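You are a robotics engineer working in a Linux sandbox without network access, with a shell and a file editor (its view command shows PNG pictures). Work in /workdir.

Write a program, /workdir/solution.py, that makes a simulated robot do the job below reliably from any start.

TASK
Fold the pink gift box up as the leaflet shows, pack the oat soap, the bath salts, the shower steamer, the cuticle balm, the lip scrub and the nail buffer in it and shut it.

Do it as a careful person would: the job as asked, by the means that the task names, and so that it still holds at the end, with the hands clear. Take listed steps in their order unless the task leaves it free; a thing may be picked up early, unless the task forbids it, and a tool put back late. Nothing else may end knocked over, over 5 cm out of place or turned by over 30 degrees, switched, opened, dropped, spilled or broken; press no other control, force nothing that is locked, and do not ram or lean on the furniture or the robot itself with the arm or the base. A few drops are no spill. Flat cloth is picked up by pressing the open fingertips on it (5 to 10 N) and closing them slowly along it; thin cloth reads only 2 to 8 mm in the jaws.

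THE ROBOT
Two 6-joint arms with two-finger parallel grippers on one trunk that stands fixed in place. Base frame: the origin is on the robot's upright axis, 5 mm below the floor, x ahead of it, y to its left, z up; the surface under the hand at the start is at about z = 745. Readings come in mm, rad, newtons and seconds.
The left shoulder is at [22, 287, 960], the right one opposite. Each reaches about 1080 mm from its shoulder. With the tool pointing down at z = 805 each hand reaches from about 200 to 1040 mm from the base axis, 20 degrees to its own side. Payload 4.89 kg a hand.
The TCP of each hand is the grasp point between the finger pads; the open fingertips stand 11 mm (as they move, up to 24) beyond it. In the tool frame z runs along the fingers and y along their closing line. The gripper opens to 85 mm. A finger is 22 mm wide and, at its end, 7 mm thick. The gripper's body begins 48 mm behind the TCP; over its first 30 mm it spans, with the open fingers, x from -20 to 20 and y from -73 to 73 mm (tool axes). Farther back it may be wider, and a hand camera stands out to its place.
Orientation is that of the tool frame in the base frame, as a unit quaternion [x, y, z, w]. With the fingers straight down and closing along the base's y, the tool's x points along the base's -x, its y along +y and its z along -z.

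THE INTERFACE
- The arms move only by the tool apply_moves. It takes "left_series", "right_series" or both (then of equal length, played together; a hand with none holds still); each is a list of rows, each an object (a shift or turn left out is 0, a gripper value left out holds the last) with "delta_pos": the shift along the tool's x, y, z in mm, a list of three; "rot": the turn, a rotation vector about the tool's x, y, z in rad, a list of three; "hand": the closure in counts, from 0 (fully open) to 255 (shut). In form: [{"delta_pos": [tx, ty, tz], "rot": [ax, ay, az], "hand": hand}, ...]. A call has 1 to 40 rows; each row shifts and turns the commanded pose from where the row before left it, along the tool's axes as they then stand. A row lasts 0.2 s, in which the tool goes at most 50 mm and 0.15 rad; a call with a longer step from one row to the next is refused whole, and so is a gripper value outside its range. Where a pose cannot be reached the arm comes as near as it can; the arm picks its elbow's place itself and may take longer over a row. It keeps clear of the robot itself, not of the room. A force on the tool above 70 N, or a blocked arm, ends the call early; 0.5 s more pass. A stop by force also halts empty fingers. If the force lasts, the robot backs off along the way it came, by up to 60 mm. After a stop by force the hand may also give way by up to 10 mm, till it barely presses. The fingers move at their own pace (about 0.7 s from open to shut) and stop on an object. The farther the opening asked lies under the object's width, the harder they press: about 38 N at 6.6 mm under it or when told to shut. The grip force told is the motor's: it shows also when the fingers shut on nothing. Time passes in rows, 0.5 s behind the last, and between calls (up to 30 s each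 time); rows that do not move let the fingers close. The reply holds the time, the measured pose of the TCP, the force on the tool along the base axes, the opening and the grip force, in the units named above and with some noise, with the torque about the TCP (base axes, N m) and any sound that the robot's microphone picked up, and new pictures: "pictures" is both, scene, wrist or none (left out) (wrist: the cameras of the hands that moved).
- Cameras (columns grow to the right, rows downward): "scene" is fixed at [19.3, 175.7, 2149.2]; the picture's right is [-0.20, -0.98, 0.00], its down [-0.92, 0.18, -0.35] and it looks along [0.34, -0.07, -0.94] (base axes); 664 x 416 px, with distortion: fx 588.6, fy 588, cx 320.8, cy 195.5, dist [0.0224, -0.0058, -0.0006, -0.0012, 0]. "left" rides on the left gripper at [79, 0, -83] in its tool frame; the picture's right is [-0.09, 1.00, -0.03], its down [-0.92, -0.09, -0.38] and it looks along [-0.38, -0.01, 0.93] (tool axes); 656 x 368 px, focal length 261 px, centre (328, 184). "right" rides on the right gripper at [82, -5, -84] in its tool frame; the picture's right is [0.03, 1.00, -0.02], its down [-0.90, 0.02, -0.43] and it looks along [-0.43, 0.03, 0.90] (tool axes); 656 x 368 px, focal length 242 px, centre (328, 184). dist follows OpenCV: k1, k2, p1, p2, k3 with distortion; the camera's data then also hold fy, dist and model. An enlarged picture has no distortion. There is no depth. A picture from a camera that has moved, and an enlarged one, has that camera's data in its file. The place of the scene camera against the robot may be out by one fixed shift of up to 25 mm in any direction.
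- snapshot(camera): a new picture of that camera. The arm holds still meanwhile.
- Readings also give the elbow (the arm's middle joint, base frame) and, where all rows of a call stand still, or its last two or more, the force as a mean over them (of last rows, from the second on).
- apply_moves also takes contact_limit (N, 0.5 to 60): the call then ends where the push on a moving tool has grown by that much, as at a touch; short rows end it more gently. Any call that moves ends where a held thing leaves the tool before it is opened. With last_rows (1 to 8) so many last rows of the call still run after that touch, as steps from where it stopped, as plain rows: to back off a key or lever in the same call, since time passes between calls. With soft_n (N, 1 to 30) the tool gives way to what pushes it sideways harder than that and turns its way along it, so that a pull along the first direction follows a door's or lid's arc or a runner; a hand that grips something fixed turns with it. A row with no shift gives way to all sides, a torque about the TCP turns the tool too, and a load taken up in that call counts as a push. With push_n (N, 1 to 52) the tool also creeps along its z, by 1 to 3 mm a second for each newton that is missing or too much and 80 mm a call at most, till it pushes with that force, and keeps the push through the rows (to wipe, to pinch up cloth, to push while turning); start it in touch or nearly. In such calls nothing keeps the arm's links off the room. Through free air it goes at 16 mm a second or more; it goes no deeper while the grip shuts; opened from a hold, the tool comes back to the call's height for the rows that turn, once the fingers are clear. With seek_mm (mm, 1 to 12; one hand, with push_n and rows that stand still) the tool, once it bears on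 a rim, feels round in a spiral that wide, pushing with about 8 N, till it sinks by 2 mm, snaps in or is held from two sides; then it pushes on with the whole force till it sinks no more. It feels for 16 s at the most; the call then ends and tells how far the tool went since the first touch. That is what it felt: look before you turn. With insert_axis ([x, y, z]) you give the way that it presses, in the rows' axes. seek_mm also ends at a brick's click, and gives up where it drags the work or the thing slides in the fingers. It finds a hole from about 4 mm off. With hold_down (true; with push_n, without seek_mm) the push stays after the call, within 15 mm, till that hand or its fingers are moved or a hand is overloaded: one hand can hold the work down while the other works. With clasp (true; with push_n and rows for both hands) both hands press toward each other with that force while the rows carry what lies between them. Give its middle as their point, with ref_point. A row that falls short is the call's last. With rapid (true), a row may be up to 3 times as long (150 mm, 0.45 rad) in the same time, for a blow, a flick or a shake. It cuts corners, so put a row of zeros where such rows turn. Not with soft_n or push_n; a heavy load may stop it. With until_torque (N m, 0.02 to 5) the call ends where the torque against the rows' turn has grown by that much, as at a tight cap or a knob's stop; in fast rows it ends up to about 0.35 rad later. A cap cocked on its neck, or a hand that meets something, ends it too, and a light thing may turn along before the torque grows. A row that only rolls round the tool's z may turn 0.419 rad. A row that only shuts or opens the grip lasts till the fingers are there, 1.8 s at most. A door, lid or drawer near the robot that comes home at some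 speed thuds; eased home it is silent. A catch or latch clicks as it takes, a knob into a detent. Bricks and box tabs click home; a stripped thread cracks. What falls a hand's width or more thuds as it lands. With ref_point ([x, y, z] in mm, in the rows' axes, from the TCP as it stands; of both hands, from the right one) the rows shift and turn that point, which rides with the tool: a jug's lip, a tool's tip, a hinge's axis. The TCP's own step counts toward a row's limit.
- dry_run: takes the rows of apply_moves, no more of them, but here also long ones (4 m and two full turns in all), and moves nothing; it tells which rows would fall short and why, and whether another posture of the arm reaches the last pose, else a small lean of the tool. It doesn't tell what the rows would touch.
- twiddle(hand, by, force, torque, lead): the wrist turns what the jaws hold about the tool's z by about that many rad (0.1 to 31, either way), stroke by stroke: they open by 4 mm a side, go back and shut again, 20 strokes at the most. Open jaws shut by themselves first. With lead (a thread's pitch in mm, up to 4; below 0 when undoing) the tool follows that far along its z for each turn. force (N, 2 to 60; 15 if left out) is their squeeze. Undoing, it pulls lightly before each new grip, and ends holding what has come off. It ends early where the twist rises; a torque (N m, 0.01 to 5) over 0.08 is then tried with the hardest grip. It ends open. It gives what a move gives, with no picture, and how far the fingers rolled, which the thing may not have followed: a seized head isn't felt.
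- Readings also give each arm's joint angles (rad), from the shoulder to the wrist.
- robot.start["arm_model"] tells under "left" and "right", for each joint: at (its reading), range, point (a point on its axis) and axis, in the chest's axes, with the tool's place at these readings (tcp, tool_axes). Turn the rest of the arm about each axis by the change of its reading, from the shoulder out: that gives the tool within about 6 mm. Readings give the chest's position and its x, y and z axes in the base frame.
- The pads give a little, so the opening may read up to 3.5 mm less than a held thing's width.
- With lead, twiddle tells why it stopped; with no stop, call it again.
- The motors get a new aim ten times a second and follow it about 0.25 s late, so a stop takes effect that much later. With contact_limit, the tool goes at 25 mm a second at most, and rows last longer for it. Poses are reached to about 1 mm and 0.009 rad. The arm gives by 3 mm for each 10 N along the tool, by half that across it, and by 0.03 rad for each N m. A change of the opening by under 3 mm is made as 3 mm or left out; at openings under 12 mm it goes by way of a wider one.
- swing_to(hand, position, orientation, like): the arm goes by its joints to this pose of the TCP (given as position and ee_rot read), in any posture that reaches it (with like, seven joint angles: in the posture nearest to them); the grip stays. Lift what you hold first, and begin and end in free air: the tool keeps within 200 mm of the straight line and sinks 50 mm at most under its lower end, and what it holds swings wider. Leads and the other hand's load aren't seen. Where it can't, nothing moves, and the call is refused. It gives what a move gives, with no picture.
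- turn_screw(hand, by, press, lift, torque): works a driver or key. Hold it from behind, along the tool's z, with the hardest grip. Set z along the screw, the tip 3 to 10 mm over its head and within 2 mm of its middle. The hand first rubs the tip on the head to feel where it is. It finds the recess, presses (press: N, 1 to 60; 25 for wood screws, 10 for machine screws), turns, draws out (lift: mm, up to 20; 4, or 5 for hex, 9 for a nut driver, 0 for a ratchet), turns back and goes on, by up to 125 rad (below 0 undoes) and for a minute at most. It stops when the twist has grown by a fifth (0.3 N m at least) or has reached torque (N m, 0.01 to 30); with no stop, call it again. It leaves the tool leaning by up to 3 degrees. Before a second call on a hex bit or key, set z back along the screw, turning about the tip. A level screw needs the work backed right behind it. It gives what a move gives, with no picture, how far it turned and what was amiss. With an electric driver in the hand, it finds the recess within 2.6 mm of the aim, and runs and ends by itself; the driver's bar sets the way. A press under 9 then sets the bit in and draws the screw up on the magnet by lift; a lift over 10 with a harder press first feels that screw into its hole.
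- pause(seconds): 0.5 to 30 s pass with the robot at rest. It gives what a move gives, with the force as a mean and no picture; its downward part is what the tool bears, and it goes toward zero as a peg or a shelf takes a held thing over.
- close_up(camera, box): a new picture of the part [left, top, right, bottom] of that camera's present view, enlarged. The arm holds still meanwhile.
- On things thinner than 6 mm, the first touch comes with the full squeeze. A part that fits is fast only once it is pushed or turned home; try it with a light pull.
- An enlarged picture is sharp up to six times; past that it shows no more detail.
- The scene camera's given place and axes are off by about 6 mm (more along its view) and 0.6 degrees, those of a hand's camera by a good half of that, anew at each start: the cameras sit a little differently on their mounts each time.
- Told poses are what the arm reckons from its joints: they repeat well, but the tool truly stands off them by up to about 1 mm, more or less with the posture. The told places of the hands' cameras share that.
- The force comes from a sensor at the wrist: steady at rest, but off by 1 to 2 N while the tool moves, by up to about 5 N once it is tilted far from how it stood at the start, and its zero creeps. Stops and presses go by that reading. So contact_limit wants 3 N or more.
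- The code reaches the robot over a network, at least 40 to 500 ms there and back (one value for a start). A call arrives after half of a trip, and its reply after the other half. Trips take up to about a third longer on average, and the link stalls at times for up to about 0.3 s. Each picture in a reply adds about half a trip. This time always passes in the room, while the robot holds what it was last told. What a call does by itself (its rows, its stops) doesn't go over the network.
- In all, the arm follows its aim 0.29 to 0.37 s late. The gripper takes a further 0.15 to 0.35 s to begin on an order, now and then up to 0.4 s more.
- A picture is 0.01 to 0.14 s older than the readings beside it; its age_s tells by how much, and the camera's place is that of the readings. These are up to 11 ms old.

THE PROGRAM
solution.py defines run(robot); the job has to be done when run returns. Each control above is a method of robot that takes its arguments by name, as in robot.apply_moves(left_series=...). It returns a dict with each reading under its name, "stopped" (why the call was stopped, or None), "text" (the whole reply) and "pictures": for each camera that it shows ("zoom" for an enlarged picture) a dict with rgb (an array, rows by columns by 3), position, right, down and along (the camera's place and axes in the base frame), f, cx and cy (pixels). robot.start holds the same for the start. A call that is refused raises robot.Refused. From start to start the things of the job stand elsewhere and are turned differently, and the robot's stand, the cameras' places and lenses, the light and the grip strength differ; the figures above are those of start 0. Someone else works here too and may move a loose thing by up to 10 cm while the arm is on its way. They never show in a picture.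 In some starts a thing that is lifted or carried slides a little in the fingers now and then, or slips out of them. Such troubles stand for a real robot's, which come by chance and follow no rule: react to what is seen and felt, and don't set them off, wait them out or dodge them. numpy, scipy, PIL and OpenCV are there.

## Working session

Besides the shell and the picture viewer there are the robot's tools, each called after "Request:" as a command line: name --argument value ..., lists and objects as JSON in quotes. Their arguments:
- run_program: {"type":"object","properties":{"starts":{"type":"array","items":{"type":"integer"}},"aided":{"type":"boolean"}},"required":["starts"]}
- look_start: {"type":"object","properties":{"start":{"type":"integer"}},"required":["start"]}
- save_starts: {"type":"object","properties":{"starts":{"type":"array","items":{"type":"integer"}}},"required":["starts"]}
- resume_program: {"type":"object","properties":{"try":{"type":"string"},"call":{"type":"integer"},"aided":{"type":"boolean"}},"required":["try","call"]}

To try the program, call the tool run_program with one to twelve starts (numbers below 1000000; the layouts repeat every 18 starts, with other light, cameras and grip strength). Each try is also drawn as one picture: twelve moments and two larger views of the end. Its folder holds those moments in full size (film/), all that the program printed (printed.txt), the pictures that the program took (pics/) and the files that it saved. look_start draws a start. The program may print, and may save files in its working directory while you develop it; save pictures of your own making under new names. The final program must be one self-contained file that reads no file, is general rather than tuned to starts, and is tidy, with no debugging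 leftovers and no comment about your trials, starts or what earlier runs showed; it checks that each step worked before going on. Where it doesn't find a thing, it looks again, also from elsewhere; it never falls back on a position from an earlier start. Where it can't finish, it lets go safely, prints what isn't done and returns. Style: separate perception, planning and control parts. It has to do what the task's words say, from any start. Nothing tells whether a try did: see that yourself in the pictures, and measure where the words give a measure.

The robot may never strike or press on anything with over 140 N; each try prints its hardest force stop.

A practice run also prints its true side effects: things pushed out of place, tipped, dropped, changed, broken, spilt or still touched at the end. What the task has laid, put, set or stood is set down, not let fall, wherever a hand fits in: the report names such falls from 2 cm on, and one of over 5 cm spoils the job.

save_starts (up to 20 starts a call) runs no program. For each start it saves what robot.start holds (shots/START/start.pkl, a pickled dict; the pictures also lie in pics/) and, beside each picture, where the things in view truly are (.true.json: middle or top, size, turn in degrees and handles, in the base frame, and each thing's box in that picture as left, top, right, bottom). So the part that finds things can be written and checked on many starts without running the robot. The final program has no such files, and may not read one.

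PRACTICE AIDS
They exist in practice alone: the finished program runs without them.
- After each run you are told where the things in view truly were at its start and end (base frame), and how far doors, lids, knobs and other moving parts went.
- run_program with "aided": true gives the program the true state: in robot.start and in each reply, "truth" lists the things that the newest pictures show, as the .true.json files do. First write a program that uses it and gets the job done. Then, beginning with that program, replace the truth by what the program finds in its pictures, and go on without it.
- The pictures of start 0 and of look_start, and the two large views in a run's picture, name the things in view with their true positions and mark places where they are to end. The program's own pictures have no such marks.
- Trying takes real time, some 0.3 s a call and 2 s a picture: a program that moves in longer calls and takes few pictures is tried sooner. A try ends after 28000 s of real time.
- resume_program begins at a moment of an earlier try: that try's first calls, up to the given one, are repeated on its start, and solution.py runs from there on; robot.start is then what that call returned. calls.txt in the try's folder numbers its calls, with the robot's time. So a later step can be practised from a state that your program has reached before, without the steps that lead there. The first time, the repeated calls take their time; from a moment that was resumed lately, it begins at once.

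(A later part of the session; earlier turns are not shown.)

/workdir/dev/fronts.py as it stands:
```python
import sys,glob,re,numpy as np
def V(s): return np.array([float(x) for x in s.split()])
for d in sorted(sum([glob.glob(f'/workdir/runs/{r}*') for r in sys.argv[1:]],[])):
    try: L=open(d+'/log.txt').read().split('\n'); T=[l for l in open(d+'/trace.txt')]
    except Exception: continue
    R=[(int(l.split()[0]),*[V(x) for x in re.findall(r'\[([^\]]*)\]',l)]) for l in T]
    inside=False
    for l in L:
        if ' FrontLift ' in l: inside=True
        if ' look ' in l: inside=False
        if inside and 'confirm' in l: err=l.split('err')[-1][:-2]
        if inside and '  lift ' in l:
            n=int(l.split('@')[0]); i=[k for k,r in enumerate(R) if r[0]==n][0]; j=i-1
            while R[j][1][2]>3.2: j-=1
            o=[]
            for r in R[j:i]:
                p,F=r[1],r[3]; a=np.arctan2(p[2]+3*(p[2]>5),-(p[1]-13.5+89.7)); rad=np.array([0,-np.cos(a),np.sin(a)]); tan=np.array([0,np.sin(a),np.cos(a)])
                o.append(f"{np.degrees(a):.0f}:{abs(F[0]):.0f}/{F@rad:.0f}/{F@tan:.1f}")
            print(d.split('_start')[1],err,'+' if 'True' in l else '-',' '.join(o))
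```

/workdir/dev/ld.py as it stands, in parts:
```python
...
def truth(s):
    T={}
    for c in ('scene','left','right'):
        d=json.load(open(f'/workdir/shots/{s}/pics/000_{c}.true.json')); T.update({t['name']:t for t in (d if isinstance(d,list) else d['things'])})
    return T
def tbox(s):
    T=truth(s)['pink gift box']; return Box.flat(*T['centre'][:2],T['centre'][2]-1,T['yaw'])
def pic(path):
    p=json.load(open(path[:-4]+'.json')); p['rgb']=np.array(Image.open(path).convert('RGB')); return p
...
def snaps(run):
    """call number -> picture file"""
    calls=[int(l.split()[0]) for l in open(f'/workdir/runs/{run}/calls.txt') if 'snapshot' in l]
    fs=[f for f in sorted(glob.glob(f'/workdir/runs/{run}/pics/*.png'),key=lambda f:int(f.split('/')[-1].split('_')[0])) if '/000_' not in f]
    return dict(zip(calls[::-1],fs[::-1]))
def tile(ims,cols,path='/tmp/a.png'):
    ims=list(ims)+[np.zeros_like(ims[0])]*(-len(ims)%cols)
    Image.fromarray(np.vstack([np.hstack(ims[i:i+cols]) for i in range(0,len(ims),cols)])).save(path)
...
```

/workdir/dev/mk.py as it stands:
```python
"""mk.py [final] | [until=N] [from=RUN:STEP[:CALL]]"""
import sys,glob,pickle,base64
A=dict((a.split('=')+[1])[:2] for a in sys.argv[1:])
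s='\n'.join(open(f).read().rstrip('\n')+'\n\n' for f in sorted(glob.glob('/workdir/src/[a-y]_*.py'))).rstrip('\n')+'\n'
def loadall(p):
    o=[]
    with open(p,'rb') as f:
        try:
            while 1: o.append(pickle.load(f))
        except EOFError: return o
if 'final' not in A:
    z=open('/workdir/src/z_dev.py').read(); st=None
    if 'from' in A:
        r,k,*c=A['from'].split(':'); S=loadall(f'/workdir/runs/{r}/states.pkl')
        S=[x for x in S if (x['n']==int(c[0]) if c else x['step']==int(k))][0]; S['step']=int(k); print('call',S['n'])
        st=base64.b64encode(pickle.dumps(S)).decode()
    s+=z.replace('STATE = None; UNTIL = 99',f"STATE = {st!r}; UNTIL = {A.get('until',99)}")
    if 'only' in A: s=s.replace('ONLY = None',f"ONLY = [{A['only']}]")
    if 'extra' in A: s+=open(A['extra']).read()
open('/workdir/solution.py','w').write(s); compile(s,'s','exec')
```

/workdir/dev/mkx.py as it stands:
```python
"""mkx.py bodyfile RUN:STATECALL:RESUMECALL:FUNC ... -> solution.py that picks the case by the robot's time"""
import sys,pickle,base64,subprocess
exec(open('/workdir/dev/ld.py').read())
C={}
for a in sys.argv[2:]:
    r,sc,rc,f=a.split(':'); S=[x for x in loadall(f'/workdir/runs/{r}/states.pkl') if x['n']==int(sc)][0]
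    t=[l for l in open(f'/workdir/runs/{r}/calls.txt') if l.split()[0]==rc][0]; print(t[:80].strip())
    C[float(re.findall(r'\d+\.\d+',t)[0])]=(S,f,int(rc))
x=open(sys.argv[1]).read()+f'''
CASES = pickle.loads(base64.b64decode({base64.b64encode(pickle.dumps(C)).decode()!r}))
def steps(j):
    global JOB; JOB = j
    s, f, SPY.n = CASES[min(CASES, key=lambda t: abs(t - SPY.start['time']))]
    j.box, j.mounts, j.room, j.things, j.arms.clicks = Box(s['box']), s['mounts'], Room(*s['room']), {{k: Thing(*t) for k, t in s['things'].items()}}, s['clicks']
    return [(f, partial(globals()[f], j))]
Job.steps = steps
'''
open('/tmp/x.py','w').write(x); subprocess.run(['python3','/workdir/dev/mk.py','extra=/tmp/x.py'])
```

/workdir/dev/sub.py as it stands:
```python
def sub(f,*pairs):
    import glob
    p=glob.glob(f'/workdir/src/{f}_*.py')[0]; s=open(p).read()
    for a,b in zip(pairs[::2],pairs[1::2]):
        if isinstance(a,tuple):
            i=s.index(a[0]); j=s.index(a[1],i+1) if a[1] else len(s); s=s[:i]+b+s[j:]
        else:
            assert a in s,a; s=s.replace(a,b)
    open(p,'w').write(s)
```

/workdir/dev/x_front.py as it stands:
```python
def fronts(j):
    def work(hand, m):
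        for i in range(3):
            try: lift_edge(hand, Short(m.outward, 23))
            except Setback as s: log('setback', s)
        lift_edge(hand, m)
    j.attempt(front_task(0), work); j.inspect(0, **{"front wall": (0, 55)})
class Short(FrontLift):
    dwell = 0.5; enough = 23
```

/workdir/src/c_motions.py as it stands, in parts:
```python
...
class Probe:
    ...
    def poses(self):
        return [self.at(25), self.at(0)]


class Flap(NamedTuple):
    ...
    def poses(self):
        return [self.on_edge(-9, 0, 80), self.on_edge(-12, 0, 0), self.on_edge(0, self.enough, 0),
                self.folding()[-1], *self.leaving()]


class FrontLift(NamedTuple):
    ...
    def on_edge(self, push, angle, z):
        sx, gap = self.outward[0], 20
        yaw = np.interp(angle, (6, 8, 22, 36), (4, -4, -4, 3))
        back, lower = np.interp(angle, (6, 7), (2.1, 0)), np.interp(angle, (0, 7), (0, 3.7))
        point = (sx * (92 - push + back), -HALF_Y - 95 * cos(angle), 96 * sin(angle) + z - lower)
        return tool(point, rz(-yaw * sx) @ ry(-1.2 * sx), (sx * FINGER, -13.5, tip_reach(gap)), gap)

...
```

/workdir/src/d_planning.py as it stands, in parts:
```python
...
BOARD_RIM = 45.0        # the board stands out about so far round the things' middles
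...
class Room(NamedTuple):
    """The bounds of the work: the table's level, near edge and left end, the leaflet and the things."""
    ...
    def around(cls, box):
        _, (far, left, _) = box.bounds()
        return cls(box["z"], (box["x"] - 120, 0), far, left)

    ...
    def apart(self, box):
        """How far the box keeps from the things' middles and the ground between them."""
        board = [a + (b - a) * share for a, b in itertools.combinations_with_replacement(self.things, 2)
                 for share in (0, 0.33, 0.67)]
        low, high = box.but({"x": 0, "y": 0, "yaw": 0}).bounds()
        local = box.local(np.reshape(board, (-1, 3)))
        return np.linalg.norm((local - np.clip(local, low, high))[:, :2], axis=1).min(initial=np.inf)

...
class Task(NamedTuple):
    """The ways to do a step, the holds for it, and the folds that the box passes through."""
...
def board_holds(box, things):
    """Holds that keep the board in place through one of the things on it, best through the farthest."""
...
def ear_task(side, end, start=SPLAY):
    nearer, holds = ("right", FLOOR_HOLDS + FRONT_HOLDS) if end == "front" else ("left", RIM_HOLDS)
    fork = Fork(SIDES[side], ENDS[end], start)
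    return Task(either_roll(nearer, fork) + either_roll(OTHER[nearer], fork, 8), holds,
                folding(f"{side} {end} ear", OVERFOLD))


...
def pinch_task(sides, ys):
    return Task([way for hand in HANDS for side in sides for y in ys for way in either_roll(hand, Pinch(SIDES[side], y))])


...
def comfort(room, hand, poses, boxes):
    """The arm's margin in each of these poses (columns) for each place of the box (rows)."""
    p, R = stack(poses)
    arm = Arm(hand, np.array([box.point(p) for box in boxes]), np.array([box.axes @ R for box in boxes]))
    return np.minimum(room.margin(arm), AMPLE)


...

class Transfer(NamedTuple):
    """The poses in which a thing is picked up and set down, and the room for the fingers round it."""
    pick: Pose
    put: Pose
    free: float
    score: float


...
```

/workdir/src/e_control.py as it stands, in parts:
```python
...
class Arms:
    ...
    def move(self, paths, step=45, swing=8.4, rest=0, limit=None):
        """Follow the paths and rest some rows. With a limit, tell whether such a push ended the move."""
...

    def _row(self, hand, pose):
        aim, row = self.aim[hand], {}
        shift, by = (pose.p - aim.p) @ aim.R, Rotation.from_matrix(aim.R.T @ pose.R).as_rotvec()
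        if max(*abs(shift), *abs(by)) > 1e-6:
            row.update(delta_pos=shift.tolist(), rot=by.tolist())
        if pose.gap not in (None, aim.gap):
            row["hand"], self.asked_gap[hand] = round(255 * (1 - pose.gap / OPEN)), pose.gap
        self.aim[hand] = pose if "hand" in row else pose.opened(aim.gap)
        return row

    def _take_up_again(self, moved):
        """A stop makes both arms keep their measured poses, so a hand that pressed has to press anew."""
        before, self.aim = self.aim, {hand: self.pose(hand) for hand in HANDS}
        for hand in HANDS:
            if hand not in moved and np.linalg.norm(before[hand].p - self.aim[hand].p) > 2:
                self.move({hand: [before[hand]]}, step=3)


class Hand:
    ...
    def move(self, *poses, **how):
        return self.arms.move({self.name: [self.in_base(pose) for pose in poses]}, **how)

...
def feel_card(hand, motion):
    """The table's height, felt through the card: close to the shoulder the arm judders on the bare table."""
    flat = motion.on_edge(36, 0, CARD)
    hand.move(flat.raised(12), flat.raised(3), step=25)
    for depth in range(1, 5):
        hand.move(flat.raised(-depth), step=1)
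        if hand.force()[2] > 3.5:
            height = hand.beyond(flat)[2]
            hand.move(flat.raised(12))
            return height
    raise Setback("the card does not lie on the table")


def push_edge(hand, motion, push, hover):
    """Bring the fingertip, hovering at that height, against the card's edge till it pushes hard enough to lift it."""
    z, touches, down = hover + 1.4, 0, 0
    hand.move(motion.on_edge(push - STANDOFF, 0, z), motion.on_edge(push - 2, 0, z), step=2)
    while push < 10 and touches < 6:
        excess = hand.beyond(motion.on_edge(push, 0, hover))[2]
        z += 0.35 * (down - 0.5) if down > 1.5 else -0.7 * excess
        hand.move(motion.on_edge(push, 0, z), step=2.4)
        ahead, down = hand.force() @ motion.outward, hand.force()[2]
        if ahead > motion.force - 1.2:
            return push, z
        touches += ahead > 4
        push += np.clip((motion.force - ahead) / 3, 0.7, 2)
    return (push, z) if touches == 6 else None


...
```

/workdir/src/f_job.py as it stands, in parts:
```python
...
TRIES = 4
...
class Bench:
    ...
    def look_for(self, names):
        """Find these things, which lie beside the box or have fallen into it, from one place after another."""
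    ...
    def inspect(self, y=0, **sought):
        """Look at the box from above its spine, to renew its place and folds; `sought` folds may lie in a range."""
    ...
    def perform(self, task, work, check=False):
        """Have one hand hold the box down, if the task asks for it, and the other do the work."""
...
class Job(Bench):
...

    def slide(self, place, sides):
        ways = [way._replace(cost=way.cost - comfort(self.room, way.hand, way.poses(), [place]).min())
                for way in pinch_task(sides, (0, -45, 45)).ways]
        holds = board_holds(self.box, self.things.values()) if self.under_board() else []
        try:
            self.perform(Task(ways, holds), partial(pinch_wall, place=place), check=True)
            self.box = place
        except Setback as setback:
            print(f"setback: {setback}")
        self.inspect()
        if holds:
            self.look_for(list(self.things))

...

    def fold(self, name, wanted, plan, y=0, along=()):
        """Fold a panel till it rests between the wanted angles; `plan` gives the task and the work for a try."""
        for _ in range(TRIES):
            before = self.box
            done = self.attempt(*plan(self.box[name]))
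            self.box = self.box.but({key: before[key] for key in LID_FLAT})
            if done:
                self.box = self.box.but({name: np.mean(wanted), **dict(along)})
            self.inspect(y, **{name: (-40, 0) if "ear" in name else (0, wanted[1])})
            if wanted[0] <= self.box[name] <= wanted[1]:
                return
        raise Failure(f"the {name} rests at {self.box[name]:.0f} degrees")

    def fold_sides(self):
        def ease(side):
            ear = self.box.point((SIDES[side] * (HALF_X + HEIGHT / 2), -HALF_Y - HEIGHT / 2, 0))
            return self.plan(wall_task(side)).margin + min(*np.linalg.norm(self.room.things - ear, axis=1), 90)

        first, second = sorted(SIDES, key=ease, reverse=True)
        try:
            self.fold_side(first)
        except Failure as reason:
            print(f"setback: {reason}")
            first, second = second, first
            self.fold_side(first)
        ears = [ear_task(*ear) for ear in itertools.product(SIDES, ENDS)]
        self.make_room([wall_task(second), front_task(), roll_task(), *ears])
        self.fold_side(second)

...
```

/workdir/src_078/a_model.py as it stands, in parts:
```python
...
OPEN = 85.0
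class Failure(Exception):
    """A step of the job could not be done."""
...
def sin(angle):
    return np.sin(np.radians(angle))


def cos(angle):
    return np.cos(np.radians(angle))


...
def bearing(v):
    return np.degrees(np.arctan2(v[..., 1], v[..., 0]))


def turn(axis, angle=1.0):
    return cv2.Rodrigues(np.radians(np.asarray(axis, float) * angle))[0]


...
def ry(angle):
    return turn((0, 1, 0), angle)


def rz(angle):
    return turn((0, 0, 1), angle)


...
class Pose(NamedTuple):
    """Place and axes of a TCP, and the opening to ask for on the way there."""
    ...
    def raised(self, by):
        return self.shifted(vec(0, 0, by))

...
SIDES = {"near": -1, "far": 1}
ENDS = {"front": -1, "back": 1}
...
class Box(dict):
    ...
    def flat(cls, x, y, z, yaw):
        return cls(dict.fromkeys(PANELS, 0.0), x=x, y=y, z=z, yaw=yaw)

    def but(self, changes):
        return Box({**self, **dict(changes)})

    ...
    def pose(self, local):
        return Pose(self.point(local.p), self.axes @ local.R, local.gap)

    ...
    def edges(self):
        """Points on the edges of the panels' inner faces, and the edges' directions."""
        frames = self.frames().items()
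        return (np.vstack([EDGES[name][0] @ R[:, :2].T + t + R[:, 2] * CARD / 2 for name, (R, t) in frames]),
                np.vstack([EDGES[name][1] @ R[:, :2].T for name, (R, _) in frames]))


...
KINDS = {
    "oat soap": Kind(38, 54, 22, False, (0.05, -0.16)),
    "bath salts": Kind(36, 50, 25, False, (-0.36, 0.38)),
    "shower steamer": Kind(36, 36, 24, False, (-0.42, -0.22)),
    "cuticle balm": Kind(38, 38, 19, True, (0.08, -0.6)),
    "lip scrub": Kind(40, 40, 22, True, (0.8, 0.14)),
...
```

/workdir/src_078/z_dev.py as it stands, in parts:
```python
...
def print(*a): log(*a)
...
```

```bash
cd /workdir && t(){ awk -v a=$2 -v b=$3 '$1>=a && $1<=b' runs/$1/trace.txt | sed 's/ O \[.*//; s/  */ /g; s/\[ /[/g; s/-171\.[0-9]*//'; }; t 084_start2065 150 200; tail -3 runs/084_start2065/log.txt | cut -c1-150; ls runs/084_start2065/film; cat > /tmp/v.py <<'E'
exec(open('/workdir/dev/ld.py').read())
S=snaps('084_start2065'); print(S)
ims=[cv2.resize(pic(f)['rgb'],None,fx=1.3,fy=1.3) for f in S.values()]
tile(ims,2)
E
python3 /tmp/v.py
```

```text
150 r [-115. -172. 13.9] off [-0.7 -0.2 0.4] F [0. 0. 0.4]
151 r [-70. -172. 4.4] off [-0.9 0.1 1.1] F [-0.1 0.4 0.2]
152 r [-70. -172. 0.4] off [-0.6 -0.3 1.2] F [1.1 -0.7 1. ]
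153 r [-70. -172. -0.6] off [-0.8 -0.2 2.2] F [1.5 -0.6 1.5]
154 r [-70. -172. -1.6] off [-0.9 -0.1 3. ] F [0.4 -2.6 4.7]
155 r [-70. -172. 13.4] off [-1.5 -0.3 0.4] F [0.7 0.9 -0.8]
156 r [-117. -172. 3.2] off [-0.9 -0.1 0.6] F [-0.1 1.1 -0.1]
157 r [-113. -172. 1.6] off [-1. -0.1 0.5] F [0.1 -0.3 -0.6]
158 r [-111. -172. 0.3] off [-1.2 -0.5 0.4] F [-0.3 0.3 0. ]
159 r [-109. -172. -0.1] off [-1.1 0.2 0.6] F [0.2 0.3 -0.3]
160 r [-107. -172. -0.4] off [-0.8 0.3 0.5] F [0.2 0.4 -0.6]
161 r [-105. -172. -0.3] off [-1.4 -0.1 0.6] F [0.3 0.3 -0.1]
162 r [-103. -172. -0.4] off [-1.2 0.4 0.4] F [0.4 0.4 -1. ]
163 r [-101. -172. -0.3] off [-1.9 0.2 0.2] F [-2.1 0.5 -0.6]
164 r [-99.5 -172. -0.2] off [-2.2 0.1 0.5] F [-6.5 -1.2 -0.5]
165 r [-99.5  6.7] off [-2.1 -0.1 -0.8] F [-4.7 -2.6 -1.1]
166 r [-94.9 -169.5 9.5] off [-0.2 -0. 0. ] F [0.4 0.6 -0.8]
167 r [-109.9 -169.5 9.5] off [-0.9 0.5 0.6] F [1.3 0.3 -0.2]
168 r [-109.6 -172. 3.2] off [-0.9 0.4 0.2] F [0.4 0.5 -0.4]
169 r [-105.6 -172. 1.6] off [-1. 0.6 -0.1] F [0.3 0.2 -0.6]
170 r [-103.6 -172. 0.7] off [-0.7 0.5 0.1] F [-0. 0.7 -0.8]
171 r [-101.6 -172. 0.2] off [-1. 0.1 0.3] F [0.1 0. -0.3]
172 r [-99.6 -172. -0. ] off [-0.8 0.8 0. ] F [-0.5 0.4 -1.4]
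173 r [-97.6 -172. 0.1] off [-2.3 1. 0. ] F [-4.8 0.2 -0.8]
174 r [-96.9 -172. 0.1] off [-3.1 0.9 0.1] F [-4.8 0. -0.3]
175 r [-96.2 -172. 0.1] off [-3.3 0.8 -0.3] F [-7.7 -1. 0.1]
176 r [-96.2  6.9] off [-3.1 0.6 -1.4] F [-5.4 -1.4 -1. ]
177 r [-91.9 -169.5 9.7] off [-0.7 0.7 0.6] F [0. -0.2 -1.1]
178 r [-106.9 -169.5 9.7] off [-0.7 0.8 0.2] F [0.3 0.2 -0.7]
179 r [-107.5 -172. 3.2] off [-1.1 0.7 0.4] F [0.3 0.5 -0.4]
180 r [-103.5 -172. 1.6] off [-0.5 1. 0.2] F [0.5 0.1 0.1]
181 r [-101.5 -172. 0.5] off [-1. 0.8 -0.4] F [0.2 0.5 -0.5]
182 r [-99.5 -172. 0.5] off [-0.7 1.4 0.6] F [0.1 0.1 -0.7]
183 r [-97.5 -172. -0.2] off [-0.9 1. 0.7] F [-0.6 0.2 -0.6]
184 r [-111.5 -172. 3. ] off [-1. 0.5 0.3] F [-0.1 0.6 -0.7]
185 r [-107.5 -172. 1.4] off [-1. 0.7 -0.2] F [0.5 -0.4 -0.8]
186 r [-105.5 -172. 0.6] off [-1.1 0.8 -0.4] F [0.1 0.8 -0.4]
187 r [-103.5 -172. 0.4] off [-1.2 0.8 -0. ] F [0.3 0.9 -0.4]
188 r [-101.5 -172. 0.1] off [-0.8 0.8 -0. ] F [-0. 0.2 -0.5]
189 r [-99.5 -172. 0.1] off [-0.9 1.4 0.4] F [0.6 0.1 -0.1]
190 r [-97.5 -172. -0.3] off [-1.3 1. 0.3] F [0.3 0.7 -0.4]
191 r [-115.5 -172. 2.9] off [-0.8 1.3 0.1] F [0.6 -0.1 -0.5]
192 r [-111.5 -172. 1.3] off [-1.1 1.3 0.3] F [0.4 1. -0.1]
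193 r [-109.5 -172. 0.1] off [-1.2 1.3 0. ] F [-0.3 0.5 -0.5]
194 r [-107.5 -172. -0.1] off [-1.4 1.6 -0.4] F [0.5 0.3 -0.8]
195 r [-105.5 -172. 0.2] off [-0.8 1.4 -0.4] F [0.1 1. -0.4]
196 r [-103.5 -172. 0.2] off [-1. 1.1 0.4] F [-0.6 0.9 -0.7]
197 r [-101.5 -172. -0.3] off [-1. 1.6 0.5] F [-0.3 0.6 -0.5]
198 r [-99.5 -172. -0.6] off [-1.4 1.2 0.3] F [-0.3 0.7 -0.8]
199 r [-97.5 -172. -0.5] off [-1. 1.5 0.1] F [-0.4 0.6 -0.6]
200 r [-119.5 -172. 2.7] off [-1.3 1.2 0.2] F [0.6 0.5 -0.3]
377@577 setback: an arm fell short of its goal
380@582 look 276 0.97 at[760,224,-7] err[0.1,-0.4,0.4] nw=86/86 nfe=97/92 nbe=-26 ffe=93/88 fbe=-21/-21
380@582 done: fronts
00_0s.png
01_30s.png
02_57s.png
03_81s.png
04_117s.png
05_152s.png
06_179s.png
07_237s.png
08_317s.png
09_392s.png
10_482s.png
11_586s.png
{380: '/workdir/runs/084_start2065/pics/423_left.png', 149: '/workdir/runs/084_start2065/pics/182_right.png', 141: '/workdir/runs/084_start2065/pics/173_left.png'}
```

View /tmp/a.png

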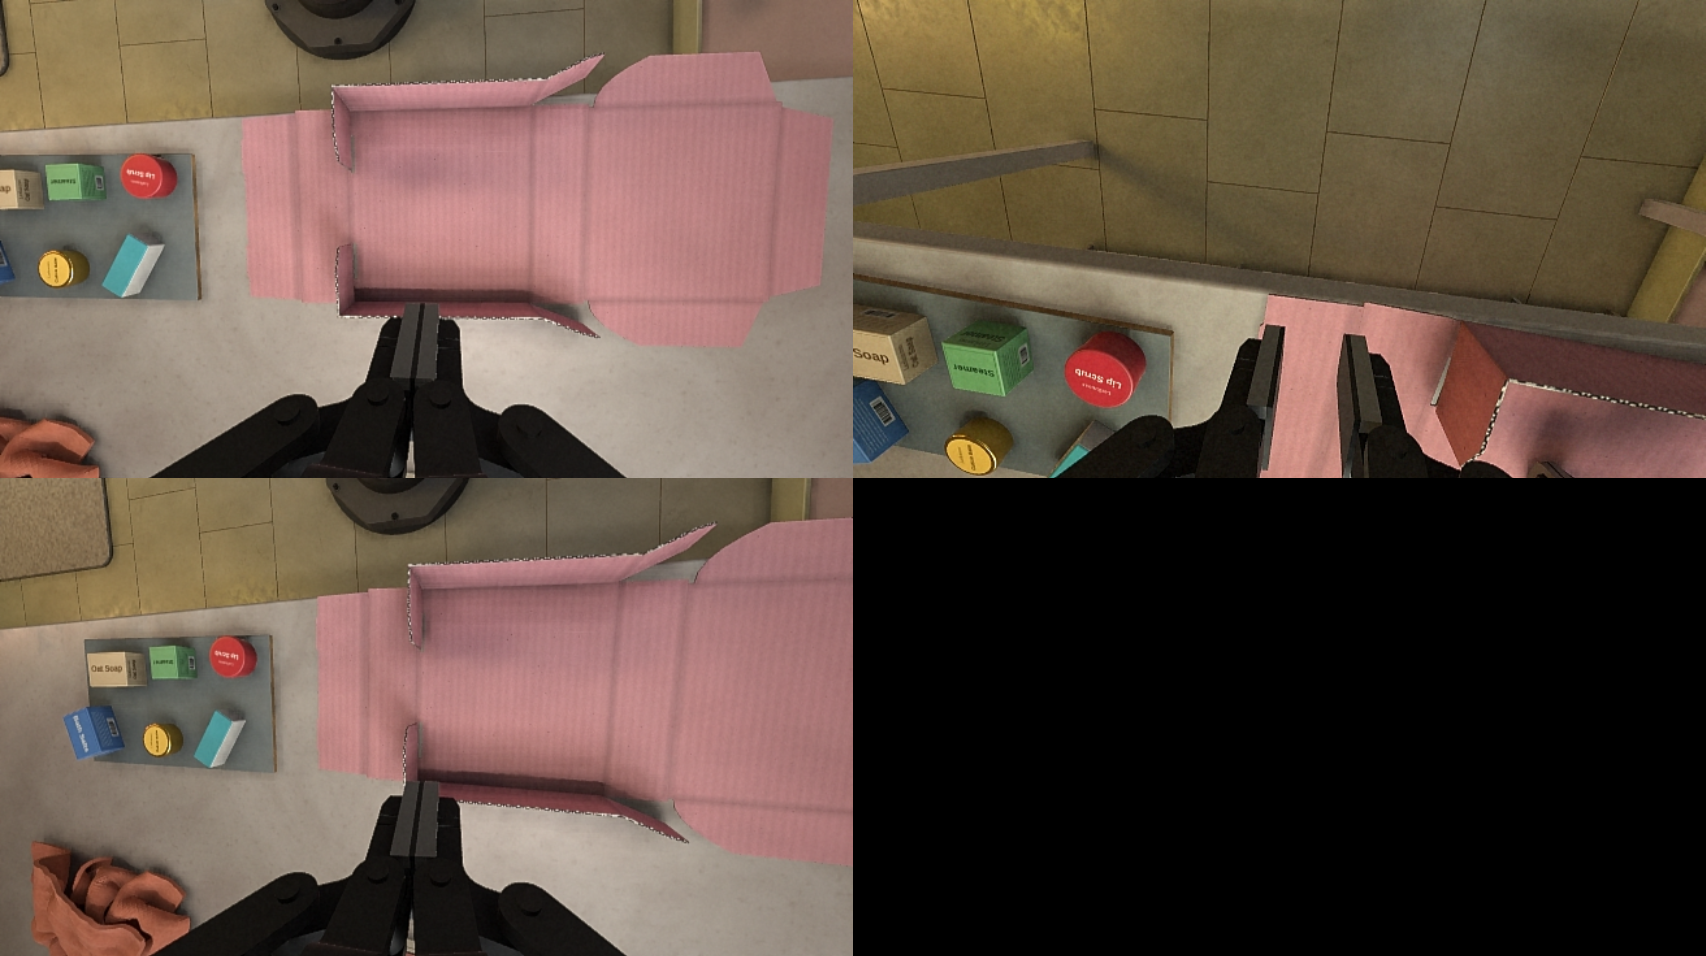

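```bash
cd /workdir && cat > solution.py <<'E'
import numpy as np
from scipy.spatial.transform import Rotation as R
def run(robot):
    r = robot.pause(seconds=0.5)
    def go(rows, n=1):
        nonlocal r
        for _ in range(n): o = robot.apply_moves(right_series=rows)
        o = robot.pause(seconds=0.5)
        print(rows[0], n, np.round(np.subtract(o['right_position'], r['right_position']), 1), np.round((R.from_quat(o['right_ee_rot']) * R.from_quat(r['right_ee_rot']).inv()).as_rotvec(), 3))
        r = o
    go([dict(delta_pos=[2 * (-1) ** i, 0.14, 0]) for i in range(40)], 2)
    go([dict(delta_pos=[2 * (-1) ** i, -0.044, 0]) for i in range(40)], 2)
    go([dict(rot=[0, 0, 0.0014]) for i in range(40)], 2)
    go([dict(rot=[0, 0, -0.00044]) for i in range(40)], 2)
    go([dict(delta_pos=[2, 0.14, 0])], 30)
    go([dict(delta_pos=[-2, 0, 0])], 30)
E
```

```text
(no output)
```

Request:
run_program --starts '[2065]' --aided true

```text
start 2065: the program ran to its end; ended at 130 s after 75 calls; force stops 0; side effects: none; picture: runs/085_start2065/film.png
truly, at the start (base frame, mm): pink gift box middle [840.0, 261.0, 736.0], turned -8.0 degrees; oat soap middle [685.0, -210.0, 753.0], turned -6.0 degrees; pink gift box inside top [840.0, 262.0, 737.0], turned -8.0 degrees; bath salts middle [753.0, -259.0, 755.0], turned -80.0 degrees; shower steamer middle [689.0, -130.0, 754.0], turned -96.0 degrees; cuticle balm middle [772.0, -166.0, 750.0], turned 171.0 degrees; lip scrub middle [693.0, -55.0, 752.0], turned -108.0 degrees; nail buffer middle [777.0, -89.0, 752.0], turned -129.0 degrees; pink gift box left side middle [719.0, 279.0, 736.0], turned to 0.0 degrees (shut 90.0, open 0.0); pink gift box left back ear middle [736.0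, 393.0, 736.0], turned to 0.0 degrees (shut 90.0, open 0.0); pink gift box left front ear middle [702.0, 164.0, 736.0], turned to -0.0 degrees (shut 90.0, open 0.0); gift board middle [731.0, -153.0, 738.0], turned -8.0 degrees; pink gift box back wall middle [857.0, 375.0, 736.0], turned to -0.0 degrees (shut 90.0, open 0.0); pink gift box left lid wing middle [762.0, 507.0, 736.0], turned to 0.0 degrees (shut 90.0, open 0.0); pink gift box front wall middle [823.0, 147.0, 736.0], turned to -0.0 degrees (shut 90.0, open 0.0); pink gift box wall top middle [819.0, 118.0, 736.0], turned to -0.0 degrees (shut 90.0, open 0.0)
truly, at the end (base frame, mm): pink gift box middle [840.0, 261.0, 736.0], turned -8.0 degrees; oat soap middle [685.0, -210.0, 753.0], turned -6.0 degrees; pink gift box inside top [840.0, 262.0, 737.0], turned -8.0 degrees; bath salts middle [753.0, -259.0, 755.0], turned -80.0 degrees; shower steamer middle [689.0, -130.0, 754.0], turned -96.0 degrees; cuticle balm middle [772.0, -166.0, 750.0], turned 171.0 degrees; lip scrub middle [693.0, -55.0, 752.0], turned -108.0 degrees; nail buffer middle [777.0, -89.0, 752.0], turned -129.0 degrees; pink gift box left side middle [719.0, 279.0, 736.0], turned to 0.0 degrees (shut 90.0, open 0.0); pink gift box left back ear middle [736.0, 393.0, 736.0], turned to 0.0 degrees (shut 90.0, open 0.0); pink gift box left front ear middle [702.0, 164.0, 736.0], turned to -0.0 degrees (shut 90.0, open 0.0); gift board middle [731.0, -153.0, 738.0], turned -8.0 degrees; pink gift box back wall middle [857.0, 375.0, 736.0], turned to -0.0 degrees (shut 90.0, open 0.0); pink gift box left lid wing middle [762.0, 507.0, 736.0], turned to 0.0 degrees (shut 90.0, open 0.0); pink gift box front wall middle [823.0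, 147.0, 736.0], turned to -0.0 degrees (shut 90.0, open 0.0); pink gift box wall top middle [819.0, 118.0, 736.0], turned to -0.0 degrees (shut 90.0, open 0.0)
truly, parts that move: pink gift box left side turns from 90 (shut) to 0 (open) degrees: 0 at the start, 0 to 0 on the way, 0 at the end; pink gift box left back ear turns from 90 (shut) to 0 (open) degrees: 0 at the start, 0 to 0 on the way, 0 at the end; pink gift box left front ear turns from 90 (shut) to 0 (open) degrees: -0 at the start, -0 to -0 on the way, -0 at the end; pink gift box back wall turns from 90 (shut) to 0 (open) degrees: -0 at the start, -0 to -0 on the way, -0 at the end; pink gift box left lid wing turns from 90 (shut) to 0 (open) degrees: 0 at the start, 0 to 0 on the way, 0 at the end; pink gift box front wall turns from 90 (shut) to 0 (open) degrees: -0 at the start, -0 to -0 on the way, -0 at the end; pink gift box wall top turns from 90 (shut) to 0 (open) degrees: -0 at the start, -0 to -0 on the way, -0 at the end
{'delta_pos': [2, 0.14, 0]} 2 [0.3 7.7 0. ] [0. 0. 0.]
{'delta_pos': [2, -0.044, 0]} 2 [-0.1  0.1  0.3] [0. 0. 0.]
{'rot': [0, 0, 0.0014]} 2 [-0.1  0.1  0. ] [ 0.     0.    -0.114]
{'rot': [0, 0, -0.00044]} 2 [0. 0. 0.] [0.    0.    0.044]
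{'delta_pos': [2, 0.14, 0]} 30 [-59.4   7.2  -0.6] [0. 0. 0.]
{'delta_pos': [-2, 0, 0]} 30 [59.5 -4.4  0.5] [0. 0. 0.]
```

```bash
cd /workdir && python3 - <<'E'
exec(open('dev/sub.py').read())
sub('c','rz(-yaw * sx) @ ry(-1.2 * sx)','rz(yaw * sx) @ ry(-1.2 * sx)')
sub('e',('    def _row(self, hand, pose):','    def _take_up_again'),'''    def _row(self, hand, pose):
        """The step to a pose, rounded as the robot would round it, so that no error adds up unnoticed."""
        aim = self.aim[hand]
        shift, by = ((pose.p - aim.p) @ aim.R).round(1), Rotation.from_matrix(aim.R.T @ pose.R).as_rotvec().round(3)
        row, gap = {"delta_pos": shift.tolist(), "rot": by.tolist()}, aim.gap
        if pose.gap not in (None, gap):
            gap = self.asked_gap[hand] = pose.gap
            row["hand"] = round(255 * (1 - gap / OPEN))
        self.aim[hand] = Pose(aim.p + aim.R @ shift, aim.R @ turn(np.degrees(by)), gap)
        return row

''','''    z, touches, down = hover + 1.4, 0, 0
''','''    z, touches, down, farthest = hover + 1.4, 0, 0, max(10, push + 12)
''','while push < 10 and touches < 6:','while push < farthest and touches < 5:','return (push, z) if touches == 6 else None','return (push, z) if touches > 2 else None')
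E
grep -n -A3 "^def turn" src/a_model.py; grep -n -A22 "^class Pose" src/a_model.py; for r in 083_start2064 083_start2010 078_start2028; do echo $r;  grep -v "touch\|confirm\|lift" runs/$r/log.txt | awk '/STEP 1/{p=1} /STEP 3/{p=0} p' | cut -c1-130 | grep -A2 "Pinch" | grep -v "^--"| head -14; done; awk '$1>=66 && $1<=80' runs/083_start2064/trace.txt | sed 's/  */ /g'
```

```text
55:def turn(axis, angle=1.0):
56-    return cv2.Rodrigues(np.radians(np.asarray(axis, float) * angle))[0]
57-
58-
81:class Pose(NamedTuple):
82-    """Place and axes of a TCP, and the opening to ask for on the way there."""
83-    p: np.ndarray
84-    R: np.ndarray
85-    gap: Optional[float] = None
86-
87-    def point(self, at=(0, 0, TIP)):
88-        return self.p + self.R @ at
89-
90-    def shifted(self, by):
91-        return self._replace(p=self.p + by)
92-
93-    def raised(self, by):
94-        return self.shifted(vec(0, 0, by))
95-
96-    def opened(self, gap):
97-        return self._replace(gap=gap)
98-
99-
100-def tool(point, rotation, at=(0, 0, TIP), gap=None):
101-    """The pose, turned so from straight down, that puts the tool's point `at` on `point`."""
102-    R = rotation @ DOWN
103-    return Pose(np.asarray(point, float) - R @ at, R, gap)
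083_start2064
64@144 Pinch left m20 hold[   1. -305.] to135/20 cam-135
69@158   press [-1. -0.  5.]
81@183 look 226 0.95 at[755,183,26] err[1.7,-0.4,-0.1] ffe=-28/-27 fbe=-26/-27
86@195 Pinch left m20 hold[  18. -371.] to135/20 cam-135
92@211   press [-0. -1.  5.]
104@237 look 222 0.97 at[741,191,21] err[1.2,-0.9,-0.2] ffe=-28/-27 fbe=-26/-27
083_start2010
60@146 Pinch left m20 hold[   0. -305.] to135/20 cam-135
65@161   press [-0. -0.  4.]
77@190 look 227 0.96 at[749,188,22] err[0.1,-0.4,0.3] ffe=-27/-26 fbe=-26/-26
82@203 Pinch left m20
93@233 look 284 0.97 at[710,185,8] err[-0.1,-0.6,0.3] ffe=-28/-26 fbe=-26/-26
93@233 Flap left m20 hold[  0. -29.] to-90/35 cam180
078_start2028
60@141 Pinch left m20 hold[  -1. -304.] to135/20 cam-135
65@155   press [-0. -0.  5.]
77@183 look 285 0.98 at[740,208,10] err[-1.2,-0.5,0.4] ffe=-26/-25 fbe=-24/-25
66 r [ 1.4 -304.5 34.9] off [0.1 0.5 0.1] F [0.6 0.1 1. ] O [1. 0.7 0.5] g 0.0
67 r [ 1.4 -304.5 24.9] off [0.1 0.5 4. ] F [-0.3 -0.5 1.6] O [0.8 0.5 0.3] g 0.0
68 r [ 1.5 -304.7 27.9] off [0. 0.7 1. ] F [-0.1 -0.3 2.8] O [0.8 0.8 0.5] g 0.0
69 r [ 1.6 -304.9 26.9] off [-0.1 0.9 1.8] F [-0.6 -0.2 4.8] O [0.7 0.9 0.3] g 0.0
72 l [95.7 0. 18. ] off [0.4 0.2 0.2] F [ 0.1 -0.4 0.1] O [-0.6 -1.5 4. ] g 35.9
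73 l [95.7 0. 18. ] off [0.2 0.2 0.2] F [ 0.1 -0.2 0.2] O [-0.5 -1.4 3.6] g 8.1
74 l [95.7 0. 18. ] off [-0.1 0.2 0.2] F [-0.9 -0.6 0.4] O [-0.3 -1.4 3.5] g 1.9
75 l [95.7 0. 18. ] off [ 1.3 -0.2 0.5] F [ 3. -4.5 0.4] O [-1.5 -0.8 3. ] g 8.1
76 l [95.7 0. 18. ] off [ 1.3 -0.2 0.7] F [ 0.4 -0.6 0.2] O [-1.3 -0.3 2.9] g 36.3
77 l [95.7 0. 83. ] off [ 0. 0.8 -0.2] F [ 0.7 -0.3 0. ] O [-0.7 -0.9 2.5] g 36.3
```

```bash
cd /workdir && python3 - <<'E'
exec(open('dev/sub.py').read())
sub('f',('    def slide(self, place, sides):','    def fold(self, name'),'''    def slide(self, place, sides, holds=()):
        ways = [way._replace(cost=way.cost - comfort(self.room, way.hand, way.poses(), [place]).min())
                for way in pinch_task(sides, (0, -45, 45)).ways]
        try:
            self.perform(Task(ways, holds), partial(pinch_wall, place=place), check=True)
            self.box = place
        except Setback as setback:
            print(f"setback: {setback}")
        self.inspect()

    def pull_free(self, side):
        """Draw the blank out from under the things' board, while the other hand keeps that in place."""
        for _ in range(TRIES):
            self.slide(off_board(self.room, self.box), [side], board_holds(self.box, self.things.values()))
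            self.look_for(list(self.things))
            if self.room.apart(self.box) > BOARD_RIM + 8:
                return
        raise Failure("the board lies on the blank")

''','''        ears = [ear_task(*ear) for ear in itertools.product(SIDES, ENDS)]
''','''        if self.room.apart(self.box) < BOARD_RIM / 2:
            self.pull_free(first)
        ears = [ear_task(*ear) for ear in itertools.product(SIDES, ENDS)]
''')
sub('d','''class Transfer(NamedTuple):''','''def off_board(room, box):
    """The nearest place, straight away from the things, where the box is well clear of their board."""
    away = bearing(box.origin - room.things.mean(axis=0))
    while room.apart(box) < BOARD_RIM + 25:
        box = box.but({"x": box["x"] + 5 * cos(away), "y": box["y"] + 5 * sin(away)})
    return box


class Transfer(NamedTuple):''')
sub('e','''            hand.move(flat.raised(12))
            return height
''','''            hand.move(flat.raised(12))
            if height > 3:
                break
            return height
''')
E
cat > /tmp/v.py <<'E'
exec(open('/workdir/dev/ld.py').read())
for s in range(18):
    b=tbox(s); T=truth(s); r=Room.around(b)._replace(things=np.array([T[k]['centre'] for k in KINDS]))
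    o=off_board(r,b); B=T['gift board']; 
    loc=(b.edges()[0]-B['centre'])@rz(B['yaw']); d=(abs(loc[:,:2])-np.array(B['size'][:2])/2).max(axis=1).min()
    print(s,round(r.apart(b)),'to board',round(d),(o.origin-b.origin).round() if s==12 else '')
E
python3 /tmp/v.py | tr '\n' ';'; python3 dev/mkx.py dev/x_front.py 083_start2065:141:141:fronts 083_start2067:129:129:fronts
```

```text
141 328.8 s snapshot
129 305.6 s snapshotTraceback (most recent call last):
  File "/tmp/v.py", line 4, in <module>
    o=off_board(r,b); B=T['gift board'];
                        ~^^^^^^^^^^^^^^
KeyError: 'gift board'
```

Request:
resume_program --try "083_start2065" --call 141 --aided true

```text
start 2065: the program ran to its end; ended at 582 s after 218 calls; force stops 0; side effects: none; picture: runs/086_start2065/film.png
truly, at the start (base frame, mm): pink gift box middle [840.0, 261.0, 736.0], turned -8.0 degrees; oat soap middle [685.0, -210.0, 753.0], turned -6.0 degrees; pink gift box inside top [840.0, 262.0, 737.0], turned -8.0 degrees; bath salts middle [753.0, -259.0, 755.0], turned -80.0 degrees; shower steamer middle [689.0, -130.0, 754.0], turned -96.0 degrees; cuticle balm middle [772.0, -166.0, 750.0], turned 171.0 degrees; lip scrub middle [693.0, -55.0, 752.0], turned -108.0 degrees; nail buffer middle [777.0, -89.0, 752.0], turned -129.0 degrees; pink gift box left side middle [719.0, 279.0, 736.0], turned to 0.0 degrees (shut 90.0, open 0.0); pink gift box left back ear middle [736.0, 393.0, 736.0], turned to 0.0 degrees (shut 90.0, open 0.0); pink gift box left front ear middle [702.0, 164.0, 736.0], turned to -0.0 degrees (shut 90.0, open 0.0); gift board middle [731.0, -153.0, 738.0], turned -8.0 degrees; pink gift box back wall middle [857.0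, 375.0, 736.0], turned to -0.0 degrees (shut 90.0, open 0.0); pink gift box left lid wing middle [762.0, 507.0, 736.0], turned to 0.0 degrees (shut 90.0, open 0.0); pink gift box front wall middle [823.0, 147.0, 736.0], turned to -0.0 degrees (shut 90.0, open 0.0); pink gift box wall top middle [819.0, 118.0, 736.0], turned to -0.0 degrees (shut 90.0, open 0.0)
truly, at the end (base frame, mm): pink gift box middle [763.0, 223.0, 737.0], turned -7.0 degrees; oat soap middle [685.0, -210.0, 753.0], turned -6.0 degrees; pink gift box inside top [763.0, 225.0, 738.0], turned -7.0 degrees; bath salts middle [753.0, -259.0, 755.0], turned -80.0 degrees; shower steamer middle [689.0, -130.0, 754.0], turned -96.0 degrees; cuticle balm middle [772.0, -166.0, 750.0], turned 171.0 degrees; lip scrub middle [693.0, -55.0, 752.0], turned -108.0 degrees; nail buffer middle [777.0, -89.0, 752.0], turned -129.0 degrees
truly, parts that move: pink gift box left side turns from 90 (shut) to 0 (open) degrees: 0 at the start, 0 to 85.5 on the way, 85.5 at the end; pink gift box left back ear turns from 90 (shut) to 0 (open) degrees: 0 at the start, -26.3 to 0 on the way, -26.2 at the end; pink gift box left front ear turns from 90 (shut) to 0 (open) degrees: -0 at the start, -0 to 91.9 on the way, 91.9 at the end; pink gift box back wall turns from 90 (shut) to 0 (open) degrees: -0 at the start, -0 to -0 on the way, -0 at the end; pink gift box left lid wing turns from 90 (shut) to 0 (open) degrees: 0 at the start, 0 to 0 on the way, 0 at the end; pink gift box front wall turns from 90 (shut) to 0 (open) degrees: -0 at the start, -0 to 90.5 on the way, 43.2 at the end; pink gift box wall top turns from 90 (shut) to 0 (open) degrees: -0 at the start, -1.5 to 11 on the way, -0.4 at the end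; pink gift box right front ear turns from 90 (shut) to 0 (open) degrees: 88 at the start, 87.9 to 90.1 on the way, 90.1 at the end
["243@440 setback the card's edge kept slipping off the finger\n"]
```

```bash
cd /workdir && python3 dev/fronts.py 086 | cut -c1-170; grep -v "lift" runs/086_start2065/log.txt | cut -c1-150 | head
```

```text
2065 [-1.8,1.9,1.1] - -0:1/-0/1.6 6:0/-0/-1.1
2065 [-1.8,1.9,1.1] - -0:2/-0/2.4 6:1/-0/-0.8
2065 [-1.8,1.9,1.1] - -1:6/2/1.6 3:0/0/-0.5
2065 [-1.8,1.9,1.1] - -1:6/-0/1.5 5:1/1/-0.7
2065 [-1.8,1.9,1.1] + -1:7/2/1.5 5:6/2/-1.1 7:4/2/-1.0 13:6/1/-1.5 21:6/1/-1.6 22:6/0/-1.7
2065 [-1.8,1.9,1.1] + -0:6/1/-0.1 6:6/1/-1.3 7:3/0/-0.9 13:5/-0/-1.6 21:5/1/-0.9 22:6/1/-1.3
2065 [-1.8,1.9,1.1] + -0:8/2/0.2 6:6/1/-1.6 7:4/-0/-1.9 13:5/-1/-2.3 21:5/-0/-1.8 36:6/-2/-2.2 56:7/-2/-2.5 76:6/-4/-2.3 96:0/-1/-2.9
141@0 FrontLift right m20 hold[ 0. -7.] to90/20 cam180
144@336   touch left -1.0
146@339   press [-5.  3. 38.]
148@342   confirm 63 0.89 ['err[-1.8,1.9,1.1]']
243@440 setback the card's edge kept slipping off the finger
358@578 look 274 0.95 at[763,223,-7] err[-0.5,-0.3,0.4] fw=43/43 nw=86/86 nfe=97/92 nbe=-26 fbe=-21/-21
358@578 done: fronts
```

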